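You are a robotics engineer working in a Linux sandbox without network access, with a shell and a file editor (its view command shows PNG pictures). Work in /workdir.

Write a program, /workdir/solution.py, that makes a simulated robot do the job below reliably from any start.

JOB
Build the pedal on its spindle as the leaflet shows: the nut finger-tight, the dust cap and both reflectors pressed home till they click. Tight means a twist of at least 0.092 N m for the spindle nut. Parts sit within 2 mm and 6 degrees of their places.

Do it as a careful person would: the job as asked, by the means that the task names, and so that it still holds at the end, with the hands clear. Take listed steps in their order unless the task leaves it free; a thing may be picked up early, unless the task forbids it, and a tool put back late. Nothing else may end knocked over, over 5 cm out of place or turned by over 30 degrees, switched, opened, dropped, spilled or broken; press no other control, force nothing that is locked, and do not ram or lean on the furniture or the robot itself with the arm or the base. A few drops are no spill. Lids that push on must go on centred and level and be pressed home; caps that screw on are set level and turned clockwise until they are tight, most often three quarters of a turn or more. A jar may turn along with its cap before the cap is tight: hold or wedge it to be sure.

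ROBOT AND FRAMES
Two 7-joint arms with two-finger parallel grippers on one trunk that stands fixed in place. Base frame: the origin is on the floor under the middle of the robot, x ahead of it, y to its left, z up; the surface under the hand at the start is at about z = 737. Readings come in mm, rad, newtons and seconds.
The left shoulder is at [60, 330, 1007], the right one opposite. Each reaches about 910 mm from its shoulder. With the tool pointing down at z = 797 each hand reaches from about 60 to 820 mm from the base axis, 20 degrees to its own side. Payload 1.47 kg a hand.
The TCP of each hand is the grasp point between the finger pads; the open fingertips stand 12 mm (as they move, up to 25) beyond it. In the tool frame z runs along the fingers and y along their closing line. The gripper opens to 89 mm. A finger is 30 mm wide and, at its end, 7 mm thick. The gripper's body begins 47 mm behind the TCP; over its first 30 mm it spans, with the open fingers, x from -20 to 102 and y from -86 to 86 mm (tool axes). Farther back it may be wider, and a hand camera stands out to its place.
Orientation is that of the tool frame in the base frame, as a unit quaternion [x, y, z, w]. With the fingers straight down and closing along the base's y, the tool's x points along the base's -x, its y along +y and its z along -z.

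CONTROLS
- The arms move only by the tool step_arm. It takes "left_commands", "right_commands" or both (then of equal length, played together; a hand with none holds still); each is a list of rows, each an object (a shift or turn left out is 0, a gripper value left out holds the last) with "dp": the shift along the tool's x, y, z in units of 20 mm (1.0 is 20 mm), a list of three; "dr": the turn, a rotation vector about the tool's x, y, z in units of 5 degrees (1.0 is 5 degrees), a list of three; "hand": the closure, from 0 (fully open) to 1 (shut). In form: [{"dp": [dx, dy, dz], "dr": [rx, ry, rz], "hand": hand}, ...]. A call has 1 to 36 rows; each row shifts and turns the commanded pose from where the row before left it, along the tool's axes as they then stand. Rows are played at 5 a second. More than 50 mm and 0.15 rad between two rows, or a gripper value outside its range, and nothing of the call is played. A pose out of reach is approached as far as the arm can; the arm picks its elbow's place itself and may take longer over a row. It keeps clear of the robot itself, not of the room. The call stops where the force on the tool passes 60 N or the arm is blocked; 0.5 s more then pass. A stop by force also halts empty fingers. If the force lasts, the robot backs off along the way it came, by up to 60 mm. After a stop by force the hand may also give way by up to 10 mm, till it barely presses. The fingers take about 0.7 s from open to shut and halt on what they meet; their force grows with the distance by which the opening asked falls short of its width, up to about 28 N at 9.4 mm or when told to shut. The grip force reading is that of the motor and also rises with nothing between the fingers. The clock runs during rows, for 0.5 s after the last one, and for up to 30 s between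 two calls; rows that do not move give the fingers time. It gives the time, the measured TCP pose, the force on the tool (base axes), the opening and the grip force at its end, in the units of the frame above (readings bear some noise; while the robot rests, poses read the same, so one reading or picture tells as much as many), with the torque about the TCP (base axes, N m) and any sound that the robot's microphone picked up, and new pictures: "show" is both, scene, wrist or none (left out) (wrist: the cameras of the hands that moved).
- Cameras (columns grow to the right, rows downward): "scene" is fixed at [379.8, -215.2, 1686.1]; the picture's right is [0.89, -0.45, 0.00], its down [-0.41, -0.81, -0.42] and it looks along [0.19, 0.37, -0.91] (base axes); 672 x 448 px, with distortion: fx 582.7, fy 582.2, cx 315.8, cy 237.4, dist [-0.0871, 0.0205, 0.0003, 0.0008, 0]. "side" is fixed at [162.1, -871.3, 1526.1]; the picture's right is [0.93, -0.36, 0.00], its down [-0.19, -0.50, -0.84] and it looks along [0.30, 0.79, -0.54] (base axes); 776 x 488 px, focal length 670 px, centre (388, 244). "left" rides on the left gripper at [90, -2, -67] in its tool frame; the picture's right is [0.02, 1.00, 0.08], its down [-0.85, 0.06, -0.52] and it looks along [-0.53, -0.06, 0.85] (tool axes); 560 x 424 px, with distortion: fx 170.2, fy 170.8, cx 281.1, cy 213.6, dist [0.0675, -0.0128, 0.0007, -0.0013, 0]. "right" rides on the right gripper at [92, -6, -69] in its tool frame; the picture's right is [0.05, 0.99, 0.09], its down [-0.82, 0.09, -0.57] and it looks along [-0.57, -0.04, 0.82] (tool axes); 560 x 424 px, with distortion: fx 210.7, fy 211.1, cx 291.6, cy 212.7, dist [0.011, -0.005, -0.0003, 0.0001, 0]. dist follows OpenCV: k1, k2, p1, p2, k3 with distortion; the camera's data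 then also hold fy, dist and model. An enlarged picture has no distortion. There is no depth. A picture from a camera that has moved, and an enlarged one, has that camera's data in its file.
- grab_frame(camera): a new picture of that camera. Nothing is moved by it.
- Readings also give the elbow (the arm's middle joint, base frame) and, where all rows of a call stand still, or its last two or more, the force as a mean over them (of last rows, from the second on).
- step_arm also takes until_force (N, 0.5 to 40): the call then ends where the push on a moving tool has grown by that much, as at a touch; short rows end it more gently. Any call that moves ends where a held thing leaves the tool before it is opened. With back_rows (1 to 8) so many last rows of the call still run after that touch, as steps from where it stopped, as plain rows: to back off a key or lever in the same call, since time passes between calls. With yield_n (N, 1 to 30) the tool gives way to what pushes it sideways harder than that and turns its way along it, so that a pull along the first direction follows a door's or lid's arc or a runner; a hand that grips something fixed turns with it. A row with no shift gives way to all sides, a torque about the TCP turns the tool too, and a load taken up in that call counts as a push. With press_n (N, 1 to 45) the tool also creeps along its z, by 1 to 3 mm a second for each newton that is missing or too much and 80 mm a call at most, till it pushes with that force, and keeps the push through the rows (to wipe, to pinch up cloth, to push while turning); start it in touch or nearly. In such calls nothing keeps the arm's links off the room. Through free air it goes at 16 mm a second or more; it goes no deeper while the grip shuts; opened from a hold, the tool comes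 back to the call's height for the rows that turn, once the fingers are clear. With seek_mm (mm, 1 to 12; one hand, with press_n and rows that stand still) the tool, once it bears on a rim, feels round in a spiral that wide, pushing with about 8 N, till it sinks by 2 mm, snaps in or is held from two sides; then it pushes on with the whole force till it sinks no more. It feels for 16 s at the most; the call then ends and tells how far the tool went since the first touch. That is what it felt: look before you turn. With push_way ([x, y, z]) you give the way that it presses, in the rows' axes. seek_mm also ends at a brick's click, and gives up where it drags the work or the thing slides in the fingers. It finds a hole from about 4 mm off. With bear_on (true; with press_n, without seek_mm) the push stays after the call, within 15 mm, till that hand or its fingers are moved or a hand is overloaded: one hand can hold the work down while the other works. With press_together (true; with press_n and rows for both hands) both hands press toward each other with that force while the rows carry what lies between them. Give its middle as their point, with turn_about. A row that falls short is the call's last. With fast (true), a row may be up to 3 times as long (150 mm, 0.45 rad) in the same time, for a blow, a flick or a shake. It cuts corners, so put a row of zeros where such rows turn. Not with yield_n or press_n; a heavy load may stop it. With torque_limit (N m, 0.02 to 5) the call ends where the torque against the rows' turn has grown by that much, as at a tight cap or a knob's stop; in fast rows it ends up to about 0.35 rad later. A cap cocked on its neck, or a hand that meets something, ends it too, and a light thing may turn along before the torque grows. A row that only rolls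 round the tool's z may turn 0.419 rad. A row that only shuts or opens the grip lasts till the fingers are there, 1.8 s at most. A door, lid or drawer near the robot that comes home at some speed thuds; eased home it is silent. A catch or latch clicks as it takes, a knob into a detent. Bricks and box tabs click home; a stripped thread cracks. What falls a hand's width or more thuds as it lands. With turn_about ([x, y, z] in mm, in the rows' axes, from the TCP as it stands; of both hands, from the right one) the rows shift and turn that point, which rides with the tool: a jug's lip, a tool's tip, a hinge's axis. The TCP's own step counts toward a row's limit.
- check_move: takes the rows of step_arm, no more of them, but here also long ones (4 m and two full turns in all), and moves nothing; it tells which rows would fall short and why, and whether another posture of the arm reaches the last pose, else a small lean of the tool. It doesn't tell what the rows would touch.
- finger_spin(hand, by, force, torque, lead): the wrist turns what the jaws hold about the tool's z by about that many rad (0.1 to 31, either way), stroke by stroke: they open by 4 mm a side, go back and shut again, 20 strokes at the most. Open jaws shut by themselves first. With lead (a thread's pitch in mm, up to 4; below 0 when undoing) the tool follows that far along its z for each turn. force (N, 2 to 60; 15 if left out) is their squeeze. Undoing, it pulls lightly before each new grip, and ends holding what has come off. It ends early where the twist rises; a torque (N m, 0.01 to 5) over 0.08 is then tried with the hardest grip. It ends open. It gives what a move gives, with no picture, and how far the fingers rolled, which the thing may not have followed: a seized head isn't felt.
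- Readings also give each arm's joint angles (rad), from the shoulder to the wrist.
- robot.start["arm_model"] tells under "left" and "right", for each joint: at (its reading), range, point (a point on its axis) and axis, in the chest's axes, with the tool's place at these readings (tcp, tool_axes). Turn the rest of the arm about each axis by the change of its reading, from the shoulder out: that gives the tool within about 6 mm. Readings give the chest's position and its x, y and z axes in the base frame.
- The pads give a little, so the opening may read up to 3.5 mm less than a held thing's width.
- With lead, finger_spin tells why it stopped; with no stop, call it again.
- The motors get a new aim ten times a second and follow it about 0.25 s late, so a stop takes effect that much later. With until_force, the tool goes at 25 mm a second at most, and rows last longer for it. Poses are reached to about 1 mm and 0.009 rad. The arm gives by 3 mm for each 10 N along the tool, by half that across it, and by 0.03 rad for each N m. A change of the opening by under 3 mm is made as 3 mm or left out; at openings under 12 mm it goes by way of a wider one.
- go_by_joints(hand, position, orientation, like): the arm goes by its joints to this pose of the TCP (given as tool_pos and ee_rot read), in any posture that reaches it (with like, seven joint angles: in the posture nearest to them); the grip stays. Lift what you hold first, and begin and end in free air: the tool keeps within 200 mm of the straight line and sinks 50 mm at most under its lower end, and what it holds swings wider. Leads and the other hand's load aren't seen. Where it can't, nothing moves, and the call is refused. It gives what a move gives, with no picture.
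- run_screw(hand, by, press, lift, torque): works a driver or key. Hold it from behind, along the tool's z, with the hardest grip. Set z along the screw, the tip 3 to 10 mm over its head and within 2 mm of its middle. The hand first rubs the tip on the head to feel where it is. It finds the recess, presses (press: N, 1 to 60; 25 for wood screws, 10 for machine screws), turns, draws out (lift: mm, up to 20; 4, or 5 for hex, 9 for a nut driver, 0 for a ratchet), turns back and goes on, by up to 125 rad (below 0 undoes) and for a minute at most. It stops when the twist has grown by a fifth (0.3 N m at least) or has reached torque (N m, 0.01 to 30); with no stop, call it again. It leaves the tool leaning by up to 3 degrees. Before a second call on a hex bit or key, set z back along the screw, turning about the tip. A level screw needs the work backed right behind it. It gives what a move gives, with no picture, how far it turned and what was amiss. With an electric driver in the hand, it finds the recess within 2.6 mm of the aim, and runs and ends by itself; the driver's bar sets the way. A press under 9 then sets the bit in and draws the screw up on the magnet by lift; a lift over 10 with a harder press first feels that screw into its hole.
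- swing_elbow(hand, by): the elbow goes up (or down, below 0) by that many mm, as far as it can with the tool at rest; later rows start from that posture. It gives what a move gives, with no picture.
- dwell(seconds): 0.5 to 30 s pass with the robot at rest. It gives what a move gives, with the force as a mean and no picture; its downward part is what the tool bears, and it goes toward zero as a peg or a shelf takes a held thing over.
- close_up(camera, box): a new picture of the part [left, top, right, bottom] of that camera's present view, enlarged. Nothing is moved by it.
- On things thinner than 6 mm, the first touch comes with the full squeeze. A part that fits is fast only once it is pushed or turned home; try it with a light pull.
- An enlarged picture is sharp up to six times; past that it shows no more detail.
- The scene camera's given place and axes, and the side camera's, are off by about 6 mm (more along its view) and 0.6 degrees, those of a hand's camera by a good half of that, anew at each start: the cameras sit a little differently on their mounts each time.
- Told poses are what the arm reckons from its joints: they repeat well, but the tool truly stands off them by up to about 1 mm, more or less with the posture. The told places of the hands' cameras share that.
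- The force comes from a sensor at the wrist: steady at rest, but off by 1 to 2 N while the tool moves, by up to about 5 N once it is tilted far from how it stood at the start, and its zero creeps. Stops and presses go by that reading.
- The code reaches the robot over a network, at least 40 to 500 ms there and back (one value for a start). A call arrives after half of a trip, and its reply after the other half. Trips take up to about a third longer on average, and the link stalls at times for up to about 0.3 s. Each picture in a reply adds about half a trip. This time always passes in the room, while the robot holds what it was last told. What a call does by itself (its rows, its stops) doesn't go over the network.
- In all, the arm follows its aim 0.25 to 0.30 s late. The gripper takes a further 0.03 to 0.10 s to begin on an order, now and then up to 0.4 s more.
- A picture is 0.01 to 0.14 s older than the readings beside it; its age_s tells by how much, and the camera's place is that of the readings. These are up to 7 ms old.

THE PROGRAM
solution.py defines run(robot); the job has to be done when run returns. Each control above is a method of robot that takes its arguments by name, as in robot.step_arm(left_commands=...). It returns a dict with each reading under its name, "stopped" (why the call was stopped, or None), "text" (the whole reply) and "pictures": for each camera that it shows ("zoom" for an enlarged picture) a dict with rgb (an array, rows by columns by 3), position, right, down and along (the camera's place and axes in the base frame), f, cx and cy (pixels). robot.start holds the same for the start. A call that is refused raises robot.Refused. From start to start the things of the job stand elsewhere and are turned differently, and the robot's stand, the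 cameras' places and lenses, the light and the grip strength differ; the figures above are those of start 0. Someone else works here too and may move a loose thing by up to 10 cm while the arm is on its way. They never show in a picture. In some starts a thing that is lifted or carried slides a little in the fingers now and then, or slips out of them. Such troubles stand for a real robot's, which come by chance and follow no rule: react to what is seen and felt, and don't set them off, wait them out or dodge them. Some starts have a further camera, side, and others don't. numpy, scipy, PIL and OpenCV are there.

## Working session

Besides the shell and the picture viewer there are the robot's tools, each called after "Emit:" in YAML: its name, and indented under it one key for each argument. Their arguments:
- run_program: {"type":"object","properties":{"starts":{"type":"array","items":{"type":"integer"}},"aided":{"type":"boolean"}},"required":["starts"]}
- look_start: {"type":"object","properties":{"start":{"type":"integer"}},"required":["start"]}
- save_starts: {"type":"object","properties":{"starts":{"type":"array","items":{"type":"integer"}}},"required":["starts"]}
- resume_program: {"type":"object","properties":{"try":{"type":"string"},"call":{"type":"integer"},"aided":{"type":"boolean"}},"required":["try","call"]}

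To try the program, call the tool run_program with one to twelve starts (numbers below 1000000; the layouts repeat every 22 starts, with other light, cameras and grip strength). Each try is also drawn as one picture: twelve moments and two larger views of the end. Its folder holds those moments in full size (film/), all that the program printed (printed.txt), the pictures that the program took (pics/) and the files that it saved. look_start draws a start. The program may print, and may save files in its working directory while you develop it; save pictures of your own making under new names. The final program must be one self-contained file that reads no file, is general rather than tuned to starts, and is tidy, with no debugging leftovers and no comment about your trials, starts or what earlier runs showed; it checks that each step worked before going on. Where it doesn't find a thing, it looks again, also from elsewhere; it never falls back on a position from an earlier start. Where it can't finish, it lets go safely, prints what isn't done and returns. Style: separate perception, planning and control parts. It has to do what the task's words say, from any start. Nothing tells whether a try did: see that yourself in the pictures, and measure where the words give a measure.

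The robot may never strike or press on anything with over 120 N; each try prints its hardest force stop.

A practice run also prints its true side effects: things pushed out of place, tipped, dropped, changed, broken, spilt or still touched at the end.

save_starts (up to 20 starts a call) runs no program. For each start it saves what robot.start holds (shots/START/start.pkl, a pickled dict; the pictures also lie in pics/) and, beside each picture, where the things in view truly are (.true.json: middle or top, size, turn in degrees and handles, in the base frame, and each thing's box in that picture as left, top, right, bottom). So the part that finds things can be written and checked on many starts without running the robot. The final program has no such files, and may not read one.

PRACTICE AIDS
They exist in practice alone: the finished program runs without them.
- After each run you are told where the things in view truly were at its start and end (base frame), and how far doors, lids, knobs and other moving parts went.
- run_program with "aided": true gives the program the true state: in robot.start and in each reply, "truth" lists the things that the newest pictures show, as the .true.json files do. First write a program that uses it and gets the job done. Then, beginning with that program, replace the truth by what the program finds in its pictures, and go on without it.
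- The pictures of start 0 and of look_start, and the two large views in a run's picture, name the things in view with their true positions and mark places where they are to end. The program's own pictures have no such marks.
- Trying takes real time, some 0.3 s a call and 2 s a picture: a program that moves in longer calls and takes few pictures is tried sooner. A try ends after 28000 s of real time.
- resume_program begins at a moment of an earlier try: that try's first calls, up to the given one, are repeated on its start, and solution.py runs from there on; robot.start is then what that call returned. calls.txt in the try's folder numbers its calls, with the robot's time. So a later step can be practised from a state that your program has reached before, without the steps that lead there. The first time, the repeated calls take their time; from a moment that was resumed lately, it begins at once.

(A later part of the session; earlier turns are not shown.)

```bash
cd /workdir && wc -l src/*.py && cat src/50_control.py
```

```text
    23 src/00_head.py
   104 src/10_geometry.py
   256 src/20_shapes.py
   205 src/25_kit.py
   181 src/30_vision.py
   416 src/35_perception.py
   334 src/40_planning.py
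   213 src/50_control.py
   472 src/60_job.py
  2204 total


# ---------------------------------------------------------------------------------------------
# Control
# ---------------------------------------------------------------------------------------------

EASY_JOINTS = [0, -0.3, 0, 1.5, 0, 1.5, 0]  # rad: elbow up, wrist bent down


class Setback(Exception):
    """A step went wrong in a way that another attempt may mend."""


def rows_through(start, poses):
    """The rows of step_arm that lead through these poses."""
    steps = [inverse(a) @ b for a, b in zip([start, *poses], poses)]
    return [{"dp": (place(step) / 20).tolist(), "dr": (rotation_vector(step) / 5).tolist()} for step in steps]


def straight(start, end, step):
    """Poses that lead straight to the end, at most step mm and a few degrees apart."""
    offset, rotation = place(end) - place(start), rotation_vector(inverse(start) @ end)
    count = int(max(length(offset) / step, length(rotation) / min(step, 8))) + 1
    return [shift(*offset * t) @ start @ turn(*rotation * t) for t in np.arange(1, count + 1) / count]


class Arm:
    """One arm with its gripper. Its pose is the one that the tool was last told to take."""

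    def __init__(self, robot, side):
        self.robot, self.side, self.reply = robot, side, robot.start
        model = robot.start["arm_model"][side]
        self.shoulder = np.add(robot.start["chest position"], model["point"][0])
        self.sense = -np.sign(np.dot(model["axis"][6], model["tool_axes"][2]))
        self.pose, self.clicked = self.measured, False

    def read(self, name):
        return np.array(self.reply[f"{self.side}_{name}"], float)

    @property
    def measured(self):
        return shift(*self.read("tool_pos")) @ turn(*Rotation.from_quat(self.read("ee_rot")).as_rotvec(degrees=True))

    @property
    def force(self):
        return self.read("wrist_force")

    @property
    def width(self):
        return float(self.read("gripper_width"))

    @property
    def joints(self):
        return np.degrees(self.read("joint angles"))

    @property
    def twist(self):
        return self.sense * self.joints[6]

    @property
    def wound(self):
        """Whether the shoulder, the upper arm or the forearm has rolled so far that it hampers the hand."""
        return (abs(self.joints[[0, 2, 4]]) > [135, 135, 115]).any()

    def call(self, control, **arguments):
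        try:
            self.reply = control(**arguments)
        except self.robot.Refused as refusal:
            raise Setback(f"a move was refused ({refusal})") from refusal
        self.clicked |= bool(re.search(r"heard:.*(click|snap)", self.reply["text"]))

    def play(self, poses, **options):
        """Goes through the poses, one in each row. Returns whether nothing stopped it."""
        for first in range(0, len(poses), 36):
            batch = poses[first:first + 36]
            self.call(self.robot.step_arm, **{f"{self.side}_commands": rows_through(self.pose, batch)}, **options)
            if self.reply["stopped"] or re.search("out of reach|leant on", self.reply["text"]):
                self.pose = self.measured
                return False
            self.pose = batch[-1]
        return True

    def can_play(self, poses):
        """Whether the arm could go through these poses, judged by as many of them as fit into one call."""
        rows = rows_through(self.pose, poses[::-(len(poses) // 36 + 1)][::-1])
        try:
            return "fall short" not in self.robot.check_move(**{f"{self.side}_commands": rows})["text"]
        except self.robot.Refused:
            return False

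    def move(self, pose, step=8.0, **options):
        return self.play(straight(self.pose, pose, step), **options)

    def retreat(self, pose):
        """Moves the empty hand away, even if the robot takes that for losing its hold and stops."""
        any(self.move(pose) for _ in range(3))

    @property
    def elbow_astray(self):
        """Whether the elbow should be swung back over the line from shoulder to wrist.

        With a straight wrist that may wind the arm, so then it is done only to keep off the wall.
        """
        wrist = posture(self.shoulder, self.pose)[0]
        stray = dot(self.read("elbow") - self.shoulder, unit(np.cross(UP, wrist - self.shoulder)))
        return abs(stray) > 55 and (self.joints[5] > 35 or self.read("elbow")[1] > LANE[1] + 15)

    def raise_elbow(self):
        self.call(self.robot.swing_elbow, hand=self.side, by=150)
        self.pose = self.measured

    def unwind(self, pose):
        """Goes to this pose by the joints, into an easy posture. Returns whether there was a way."""
        try:
            self.call(self.robot.go_by_joints, hand=self.side, position=place(pose).tolist(),
                      orientation=Rotation.from_matrix(pose[:3, :3]).as_quat().tolist(), like=EASY_JOINTS)
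        except Setback:
            return False
        self.pose = self.measured
        return True

    def reached(self, pose, tolerance):
        """Whether the freely moving tool is at this pose. If not, later moves start from where it is."""
        error = inverse(pose) @ self.measured
        if length(place(error)) < tolerance and length(rotation_vector(error)) < tolerance / 1.5:
            return True
        self.pose = self.measured
        return False

    def approach(self, pose):
        """Moves slowly to the pose, or to a touch just short of it. From an earlier touch it backs off."""
        start = self.pose
        if not self.move(pose, 4, until_force=5) and length(place(pose) - place(self.pose)) > 3.5:
            self.move(start)
            raise Setback("the hand met something on its way in")

    def grip(self, width):
        closure = float(np.clip(1 - width / 89, 0, 1))
        self.call(self.robot.step_arm, **{f"{self.side}_commands": [{"hand": closure}, {}, {}]})

    def press(self, depth, force, step, to_click=False, sway=np.eye(4)):
        """Goes down in steps, by this depth or till it pushes this hard, and eases off. Returns how far it sank.

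        The arm is springy and pushes sideways too, so each step gives way to the sideways load.
        Sway is a motion made to and fro with the steps, which frees a part that sticks.
        """
        start, zero, load, sunk = self.pose, self.force, np.zeros(3), 0.0
        self.clicked = False
        while load[2] < force and sunk < depth - 0.5 and not (to_click and self.clicked):
            down = min(step, max(depth - sunk + load[2], 1.8), max(force - load[2], 1.8))
            going = self.move(shift(*np.clip(0.25 * load[:2], -2, 2), -down) @ sway @ self.pose)
            load, sunk, sway = self.force - zero, start[2, 3] - self.measured[2, 3], inverse(sway)
            skid = length(self.measured[:2, 3] - start[:2, 3])
            if not going or skid > 4 or self.measured[2, 3] - self.pose[2, 3] > 60:
                break
        self.move(placed(start, place(self.measured)))
        return sunk

    def work_down(self, depth, limit, axis):
        """Presses a tight ring this far down its shaft. Returns the least force that moved it.

        A ring leaps when it gives, so the force is raised only while it sticks. Upright fingers
        twist it to and fro about the axis; leaning ones press on its near and its far side in turn.
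        """
        start, opening, leaning = self.pose, self.width, tilt(self.pose) < 160
        way = leaning * unit(start[:3, 2] * [1, 1, 0])
        force, least, sunk, stalls = 14, limit, 0.0, 0
        for offset in [0] + [-3.5, 2] * 9:
            twist = 12 if offset and not leaning and sunk < depth - 2.5 else 0
            self.retreat(shift(*offset * way - sunk * UP) @ start)
            gain = self.press(PUSH_GAP + depth - sunk + 6, force, 3.5, sway=about(axis, turn(z=twist))) - PUSH_GAP
            if not -1 < self.width - opening < 4:  # the load has forced the fingers onto the shaft or round the ring
                break
            self.retreat(shift(z=PUSH_GAP) @ self.pose)
            sunk, stalls = sunk + gain, stalls + 1 if gain < 0.6 and force == limit else 0
            least = min(least, force) if gain > 2.5 else least
            if stalls == 2 or force == limit and sunk > depth - 2:
                break
            force = limit if sunk > depth - 2.5 else min(force + 8 * (gain < 2.5), limit)
        return least

    def press_hardest(self):
        """Pushes down with all the force that the arm allows, and eases off."""
        start = self.pose
        self.play([start] * 20, press_n=45, yield_n=2, push_way=(-UP @ start[:3, :3]).tolist())
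        self.pose = placed(start, place(self.measured))

    def work_free(self, pivot, zero):
        """Lifts what is held off its place, rocking it about the pivot under a light pull if it sticks."""
        start, rise, angle = self.pose, 4.5, 0.0
        for _ in range(30):
            if not self.move(shift(z=rise) @ about(pivot, turn(*start[:3, 0] * angle)) @ start):
                return False
            pull, risen = zero[2] - self.force[2], apply(self.measured @ inverse(start), pivot)[2] - pivot[2]
            if risen > 8:
                return True
            rise += np.clip((4.3 - pull) / 1.2, -2, 4)
            angle = np.copysign(min(abs(angle) + 2.5, 11), -angle) if pull > 2.2 else 0.0
        return False

    def is_held_down(self):
        """Whether what the fingers hold resists a light pull."""
        start, zero = self.pose, self.force
        self.move(shift(z=3) @ start)
        held = zero[2] - self.force[2] > 1.8 and self.measured[2, 3] < start[2, 3] + 1
        self.move(start)
        return held

    def spin(self, angle, torque, lead):
        """Screws on what is between the fingers. Returns whether the twist rose to this torque."""
        self.call(self.robot.finger_spin, hand=self.side, by=angle, force=15, torque=torque, lead=lead)
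        self.pose = self.measured
        return "rose to the torque" in self.reply["text"]
```

```bash
cd /workdir && cat src/60_job.py
```

```text
# ---------------------------------------------------------------------------------------------
# The job: moving about and looking
# ---------------------------------------------------------------------------------------------

TABLE = 737.0  # its rough height, till the cameras have measured it
OVERVIEWS = [(600, 60), (600, -120), (560, 260), (560, -260), (480, 0), (690, 150), (690, -150)]
NUT_TORQUE, NUT_LEAD = 0.13, 1.25  # N m, well over the 0.092 asked for; mm a turn


class Worker:
    """The two arms with their cameras. One works at a time while the other is parked."""

    def __init__(self, robot):
        self.arms = {side: Arm(robot, side) for side in ("left", "right")}
        self.cameras = {side: Camera(robot, side, arm.pose) for side, arm in self.arms.items()}
        self.arm = self.arms["right"]
        self.scene = self.planner = None
        self.lookouts = itertools.cycle(OVERVIEWS)
        self.part = self.grip = self.source = None  # what the working hand holds, how, and where it took it

    @property
    def load(self):
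        return [apply(inverse(self.grip.frame), self.part.shape.points)] if self.part else []

    @property
    def room(self):
        return Room(self.scene, self.part)

    def check_hold(self):
        if self.part and self.arm.width < self.grip.width - min(3.5, self.grip.width / 2):
            part, self.part = self.part, None
            part.pose = None
            raise Setback(f"the {part.name} is not in the fingers")

    def travel(self, pose):
        """Takes the working hand to a pose, over whatever is in the way."""
        arm = self.arm
        for attempt, tolerance in enumerate((1.2, 1.5, 1.5, 2.5)):
            corners = [pose] if self.scene is None else route(
                self.room, arm.shoulder, arm.pose, pose, arm.width, self.load, arm.twist)
            poses = self.way_through(corners) + [pose] * 3
            for leg in np.array_split(poses, len(poses) // 9 + 1):
                if len(poses) > 7:
                    self.mind_elbow()
                start = arm.pose
                going = arm.play(leg)
                self.check_hold()
                if not going:
                    arm.move(start, 25)
                    self.ease(afresh=attempt == 1)
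                    break
            if arm.reached(pose, tolerance):
                return
        raise Setback(f"the {arm.side} hand did not get where it was sent")

    def mind_elbow(self):
        """Keeps the elbow up. The tool may waver as it swings, so that waits for free air."""
        arm = self.arm
        if arm.elbow_astray and (
                self.scene is None or self.room.lift(arm.shoulder, arm.pose[None], arm.width, TRAVEL, self.load) < 2):
            arm.raise_elbow()

    def ease(self, afresh=False):
        """Brings the working arm back into an easy posture if it has left it."""
        arm = self.arm
        if arm.wound or afresh:
            arm.move(shift(z=max(TABLE + 300 - arm.pose[2, 3], 0)) @ arm.pose, 25)
            any(arm.unwind(placed(parking(arm.shoulder), arm.shoulder * [1, aside, 1] + [ahead, 0, 75]))
                for ahead, aside in ((440, 0.4), (360, 0.7), (500, 0.1)))
        self.mind_elbow()

    def park(self):
        self.ease()
        self.travel(parking(self.arm.shoulder))
        self.arm.grip(13)

    def way_through(self, corners):
        arm, poses = self.arm, []
        for start, end in zip([arm.pose, *corners], corners):
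            poses += sweep(arm.shoulder, start, end, 0.0 if poses else arm.twist)
        return poses[1:]

    def use(self, side):
        """Makes this the working hand."""
        if side != self.arm.side:
            self.park()
            self.arm = self.arms[side]
        self.ease()
        camera = self.cameras[side]
        for x, y in ((560, 280), (600, 120), (660, 300)):
            if camera.calibrated:
                break
            self.travel(overview(x, np.copysign(y, self.arm.shoulder[1]), TABLE))
            self.arm.grip(24)
            sightings = camera.sight_fingers(self.arm.width, (0, 1))
            self.arm.grip(89)
            camera.calibrate(sightings + [s for k in (0, 1) for s in camera.sight_fingers(self.arm.width, (k,))])

    def look(self, points):
        arm, camera = self.arm, self.cameras[self.arm.side]
        picture, arm.pose = camera.shoot(apply(inverse(arm.pose), points))
        blockers = fingers(arm.pose, arm.width) + [(shape, arm.pose) for shape in hand_shapes(round(arm.width))[:5]]
        return View(picture, arm.pose @ camera.mount, blockers)

    def look_twice(self, tool, points):
        """Two views of the points from above this pose of the tool."""
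        arm, views = self.arm, []
        pair = viewpoints(self.room, arm.shoulder, tool, arm.width, self.load)
        for pose in sorted(pair, key=lambda pose: length(place(pose) - place(arm.pose))):
            self.travel(pose)
            views.append(self.look(points))
            if self.part:
                views[-1].blockers.append((self.part.shape, arm.pose @ inverse(self.grip.frame)))
        return views

    def look_at_fixture(self, tool):
        scene = self.scene
        shown = [(scene.block_shape, scene.block)] + [(part.shape, part.pose) for part in scene.parts if part.mounted]
        views = self.look_twice(tool, around(np.vstack([apply(pose, shape.points) for shape, pose in shown]), 7))
        if not measure_fixture(views, scene):
            self.planner.avoid(self.arm.side, tool)
            self.find_board(600, scene.block[1, 3])
            raise Setback("the spindle did not show where it was")
        return views

    def hover(self, x, y):
        """Takes a camera high above this place."""
        y = np.clip(y, -300, 300)
        beyond = y * np.sign(self.arm.shoulder[1]) < -130
        self.use(("left" if y > 0 else "right") if beyond and not self.part else self.arm.side)
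        self.travel(overview(x, y, TABLE))
        if not self.part and self.arm.width < 85:
            self.arm.grip(89)

    def map_table(self, low, high, height, cell):
        corners = [(x, y, height) for x in (low[0], high[0]) for y in (low[1], high[1])]
        return Overhead(self.look(corners), low, high, height, cell)

    def survey(self):
        """Finds the spindle's block, and from two views of it the height of the table and the kit's size."""
        self.use("left")
        for x, y in OVERVIEWS:
            self.hover(x, y)
            overhead = self.map_table((x - 220, y - 400), (x + 300, y + 300), TABLE + 38, 3)
            for point in block_spots(overhead):
                first = sight_block(self.look(around([point, point + 50 * UP], 95)), point - 26 * UP)
                if first is None:
                    continue
                self.travel(overview(x, y - np.copysign(220, y or -self.arm.shoulder[1]), TABLE))
                second = sight_block(self.look(around([point, point + 50 * UP], 95)), place(first[1]))
                if second is not None:
                    block, scale = size_block([first, second])
                    self.scene = Scene(board_side(overhead.view, block, scale), scale)
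                    self.planner = Planner(self.scene, {side: arm.shoulder for side, arm in self.arms.items()})
                    return
        raise Setback("the spindle was not found")

    def find_board(self, x, y):
        """Looks from above this place whether the board has moved."""
        self.hover(x, y)
        track_board(self.look(around(apply(self.scene.board, self.scene.board_shape.points), 50)), self.scene)

    def search(self, wanted):
        """Looks for all parts whose places are not known, from one place after another till the wanted one is found."""
        scene, middle = self.scene, self.scene.board[1, 3]
        lost = {part: (FOUND, None) for part in scene.parts if part.pose is None}
        for x, y in itertools.islice(self.lookouts, len(OVERVIEWS)):
            self.find_board(x, middle + y)
            if scene.leaflet is None:
                behind = apply(scene.board, [(230, -220, 0), (230, 220, 0)])
                scene.leaflet = find_leaflet(self.look(around(behind, 90)), scene)
            overheads = [self.map_table((near, right), (near + 320, right + 430), scene.table + 15, 0.8)
                         for near in (320, 610) for right in (middle - 410, middle - 20)]
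            for part in sorted(lost, key=lambda part: -part.shape.radius):
                lost[part] = best_of([lost[part], *self.follow_up(part, leads(overheads, scene, part))])
                if lost[part][0] > SURE:
                    _, part.pose = lost.pop(part)
            if not any(part is wanted or part.tall for part in lost):
                return
        for part, (_, pose) in lost.items():
            part.pose = pose
        if wanted.pose is None:
            raise Setback(f"the {wanted.name} was not found")

    def follow_up(self, part, points):
        """Yields how well, and in what pose, the part shows at each of these points, till that is plain."""
        for point in points:
            score, pose = recognise(self.look(around(point, 1.3 * part.shape.radius + 10)), self.scene, part, point)
            yield score, pose
            if score > PLAIN:
                return


# ---------------------------------------------------------------------------------------------
# The job: building the pedal
# ---------------------------------------------------------------------------------------------

class Builder(Worker):
    def adopt(self, plan):
        if plan is None:
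            raise Setback("no hand can get at it")
        self.use(plan.side)
        return plan

    def settle_on_grip(self, part):
        """The grip by which to take a loose part, after measuring the part from where the hand will come."""
        sighted, change = None, 0.5
        for _ in range(8):
            plan = self.planner.transfer(part, self.arm.side, change=change)
            if plan is None:
                break
            self.use(plan.side)
            arm, tool = self.arm, part.pose @ plan.grip.frame
            if sighted and sighted[0] is arm and length(rotation_vector(inverse(sighted[1]) @ tool)) < 35:
                return plan.grip
            corners = [shift(z=110) @ tool, tool, shift(z=110) @ tool, shift(z=20) @ plan.end, plan.end]
            if not arm.can_play(self.way_through(corners)):
                self.planner.avoid(arm.side, plan.end if arm.can_play(self.way_through(corners[:3])) else tool)
                continue
            arm.grip(plan.grip.opening)
            if not measure_loose(self.look_twice(tool, around(part.middle, part.shape.radius + 16)), self.scene, part):
                self.planner.avoid(arm.side, tool)
                break
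            sighted, change = (arm, tool), 5 * change
        part.pose = None
        raise Setback("it could not be taken from where it was last seen")

    def pick(self, part):
        """Grips a loose part and lifts it off its place."""
        grip = self.settle_on_grip(part)
        arm, tool = self.arm, part.pose @ grip.frame
        arm.grip(grip.opening)
        self.travel(tool @ shift(z=-STANDOFF))
        self.planner.avoid(arm.side, tool)
        zero = arm.force
        arm.approach(tool)
        arm.grip(0)
        if abs(arm.width - grip.width + 0.5) > 2.5 or not arm.work_free(place(part.pose), zero):
            arm.move(tool)
            self.let_go(grip)
            raise Setback("it did not come away in the fingers")
        self.part, self.grip, self.source = part, grip, tool
        self.check_hold()

    def let_go(self, grip):
        self.arm.grip(grip.opening)
        if self.part:
            self.part.pose, self.part = self.arm.pose @ inverse(grip.frame), None
        self.arm.retreat(self.arm.pose @ shift(z=-STANDOFF))

    def look_at_held(self):
        """Measures how the part sits in the fingers."""
        part, expected = self.part, inverse(self.grip.frame)
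        view = self.look(around(apply(self.arm.pose @ expected, part.shape.points), 14))
        held = measure_held(view, self.arm.pose, part, expected)
        if held is not None:
            self.grip = replace(self.grip, frame=inverse(held))
            if tilt(self.grip.frame @ expected) > 7:
                raise Setback("it has turned in the fingers")

    def put_down(self, tool):
        """Lowers the held part till it touches, at about this pose of the tool, and lets go."""
        part = self.part
        self.travel(shift(z=20) @ tool)
        self.arm.press(30, 2, 1.8)
        self.check_hold()
        self.let_go(self.grip)
        part.pose = part.squared(part.pose, 12)

    def set_aside(self, plan):
        """Puts the held part down where it can be gripped anew."""
        rest = plan.end @ inverse(self.grip.frame)
        self.travel(shift(z=30) @ plan.end)
        self.look_at_held()
        self.put_down(rest @ self.grip.frame)

    def above_seat(self, plan, height):
        """The tool's pose that holds the part this high above where it meets its seat."""
        return aim(self.scene, self.part, inverse(self.grip.frame), plan.end, self.part.seat.mouth + height)

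    def touch_down(self, plan, offset, force):
        """Lowers the held part a little way onto its seat. Returns how high above its home it then is."""
        top = self.part.seat.mouth + 2.5
        self.arm.move(shift(*offset) @ self.above_seat(plan, 2.5))
        return top - self.arm.press(min(9, top + 1 - plan.height), force, 1.8)

    def slide_on(self, plan, offset, inward):
        """Feels the held part onto its seat, from this far off the middle. Returns whether it has caught."""
        arm, seat = self.arm, self.part.seat
        rim = seat.mouth
        if seat.shallow:  # a touch off centre tells just how high the rim is
            rim = self.touch_down(plan, 3 * arm.pose[:3, 1], 2)
            arm.move(shift(z=4) @ arm.pose)
        height = self.touch_down(plan, offset, 5) + seat.mouth - rim
        if seat.threaded:
            return height < seat.caught and self.start_thread()
        for _ in range(3):
            if self.part.keyed and height > seat.mouth - 5:  # the slot's lips are lower than its back
                arm.move(shift(*1.1 * inward) @ arm.pose)
                height -= arm.press(6, 4, 1.8)
        if plan.height < height < max(seat.mouth - 1.5, seat.caught):
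            height -= arm.press(height - plan.height + 1, 8, 4)
        return height < seat.caught

    def insert(self, part, plan):
        """Sets the held part onto its seat, by sight and then by feel, and lets go."""
        scene, arm = self.scene, self.arm
        for aside, outward in ((0, 0), (0, 1.4), (0.8, 1.4), (-0.8, 1.4), (0, 3)):
            self.look_at_fixture(self.above_seat(plan, 0))  # a miss may turn the body or shift the block
            self.look_at_held()
            self.travel(self.above_seat(plan, 7))
            self.look_at_held()
            inward = -np.sign(part.seat.home[0, 3]) * scene.home(part)[:3, 0]
            unsure = np.cross(UP, inward if part.keyed else arm.pose[:3, 1])
            caught = self.slide_on(plan, aside * unsure - outward * inward, inward)
            self.check_hold()
            if caught:
                self.let_go(self.grip)
                part.mounted, part.locked = True, part.seat.clicks and arm.clicked
                return
            arm.move(self.above_seat(plan, 7))
        self.planner.avoid(arm.side, plan.end)
        self.grip = replace(self.grip, misses=self.grip.misses + 1)
        raise Setback("it did not go on")

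    def start_thread(self):
        """Turns the held nut on the spindle's tip till a light pull no longer lifts it. Returns whether it holds."""
        arm, axis = self.arm, place(self.scene.block)
        for _ in range(3):
            arm.play([shift(z=-2.5) @ about(axis, turn(z=-angle)) @ arm.pose for angle in range(0, 31, 5)])
            arm.move(arm.measured)
            if arm.is_held_down():
                return True
        return False

    def push(self, part, plan):
        """Presses a mounted part down with the ends of the fingers."""
        arm, seat = self.arm, part.seat
        proud = apply(part.pose, part.shape.points)[:, 2].max() - apply(self.scene.home(part), part.shape.high)[2]
        tool = shift(z=proud) @ plan.end
        clear = shift(z=max(seat.mouth - proud, 10)) @ tool
        arm.grip(seat.opening)
        self.travel(clear)
        self.planner.avoid(arm.side, plan.end)
        arm.approach(tool)
        if seat.clicks:
            arm.press(PUSH_GAP + proud + 6, seat.force, 3.5, to_click=True)
            stuck = not arm.clicked
        else:
            part.resistance = min(part.resistance, arm.work_down(proud, seat.force, place(self.scene.block)))
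            stuck = part.resistance == seat.force and arm.pose[2, 3] > plan.end[2, 3] + 2
        if stuck and part is not self.scene.body:  # the body is a loose fit, and its neck is thin
            arm.press_hardest()
        arm.grip(arm.width + 8)
        part.locked |= arm.clicked
        arm.retreat(shift(z=clear[2, 3] - arm.pose[2, 3]) @ arm.pose)

    def tighten(self, nut, plan):
        """Runs the nut down its thread till the twist is reached."""
        arm = self.arm
        tool = shift(z=max(height_above_home(self.scene, nut), 0)) @ plan.end
        arm.grip(plan.grip.opening)
        self.travel(shift(z=15) @ tool)
        arm.approach(tool)
        for _ in range(5):
            nut.locked = arm.spin(31, NUT_TORQUE, NUT_LEAD)
            if nut.locked or arm.width < plan.grip.width or arm.pose[2, 3] < plan.end[2, 3] - 1:
                break
        arm.grip(plan.grip.opening)
        arm.retreat(shift(z=20) @ arm.pose)

    def drive_home(self, part):
        """Pushes or screws a mounted part down till it is seen at home, and has clicked or is tight."""
        scene, threaded = self.scene, part.seat.threaded
        choose, act = (self.planner.tighten, self.tighten) if threaded else (self.planner.push, self.push)
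        self.planner.failures.clear()
        seen_by, unseen = None, 0
        for _ in range(7):
            plan = self.adopt(choose(part, self.arm.side))
            if seen_by is self.arm:  # the two arms' frames differ, so each goes by its own camera
                act(part, plan)
            self.arm.grip(70)
            views = self.look_at_fixture(plan.end)
            if part is scene.body or measure_mounted(views, scene, part):
                seen_by, unseen = self.arm, 0
                if abs(height_above_home(scene, part)) < 1.3 and (part.locked or not (threaded or part.seat.clicks)):
                    part.seated = True
                    return
                continue
            seen_by, unseen = None, unseen + 1
            self.planner.avoid(self.arm.side, plan.end)
            if unseen == 3:
                part.pose, part.mounted = None, False
                raise Setback("it did not stay on")
        raise Setback("it did not go home")

    def square_body(self):
        """Turns the body on the spindle till it lies square on the block, as in the leaflet."""
        scene, body = self.scene, self.scene.body
        for _ in range(4):
            if abs(body_skew(scene)) < 2.5:
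                return
            plan = self.adopt(self.planner.swivel(body, self.arm.side, -body_skew(scene)))
            frame = inverse(body.pose) @ plan.end
            self.arm.grip(plan.grip.opening)
            self.look_at_fixture(plan.end)
            self.travel(body.pose @ frame @ shift(z=-40))
            self.arm.approach(body.pose @ frame)
            self.arm.grip(plan.grip.width - 4)
            self.arm.move(about(place(body.pose), turn(z=-body_skew(scene))) @ self.arm.pose, 5)
            self.let_go(plan.grip)
            self.planner.avoid(self.arm.side, plan.end)
            self.look_at_fixture(plan.end)
        raise Setback("the body did not stay square on the block")

    def fit(self, part):
        """One step of the leaflet, taken up again wherever it went wrong."""
        self.planner.failures.clear()
        setbacks = []
        for _ in range(20):
            try:
                if part.pose is None:
                    self.search(part)
                if not part.mounted:
                    if not self.part:
                        self.pick(part)
                    plan = self.planner.transfer(part, self.arm.side, replace(self.grip, cost=0))
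                    if plan is None:
                        self.put_down(self.source)
                        continue
                    if plan.height is None:
                        self.set_aside(plan)
                        continue
                    self.insert(part, plan)
                if not part.seated:
                    self.drive_home(part)
                if self.scene.body.mounted:
                    self.square_body()
                return
            except Setback as setback:
                print(f"{part.name}: {setback}")
                setbacks.append(str(setback))
                if setbacks[-8:] == setbacks[-1:] * 8:
                    break
        raise Setback(f"the {part.name} could not be fitted")

    def withdraw(self):
        """Puts back what is still held, and takes the hand clear."""
        for _ in range(3):
            try:
                if self.part:
                    self.put_down(self.source)
                return self.park()
            except Setback as setback:
                print(f"withdrawing: {setback}")

    def build(self):
        undone = [part.name for part in kit(1.0)]
        try:
            self.survey()
            for part in self.scene.parts:
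                self.fit(part)
                print(f"{undone.pop(0)}: fitted")
        except Setback as setback:
            print(f"Stopped, as {setback}. Not done: {', '.join(undone)}.")
        self.withdraw()


def run(robot):
    Builder(robot).build()
```

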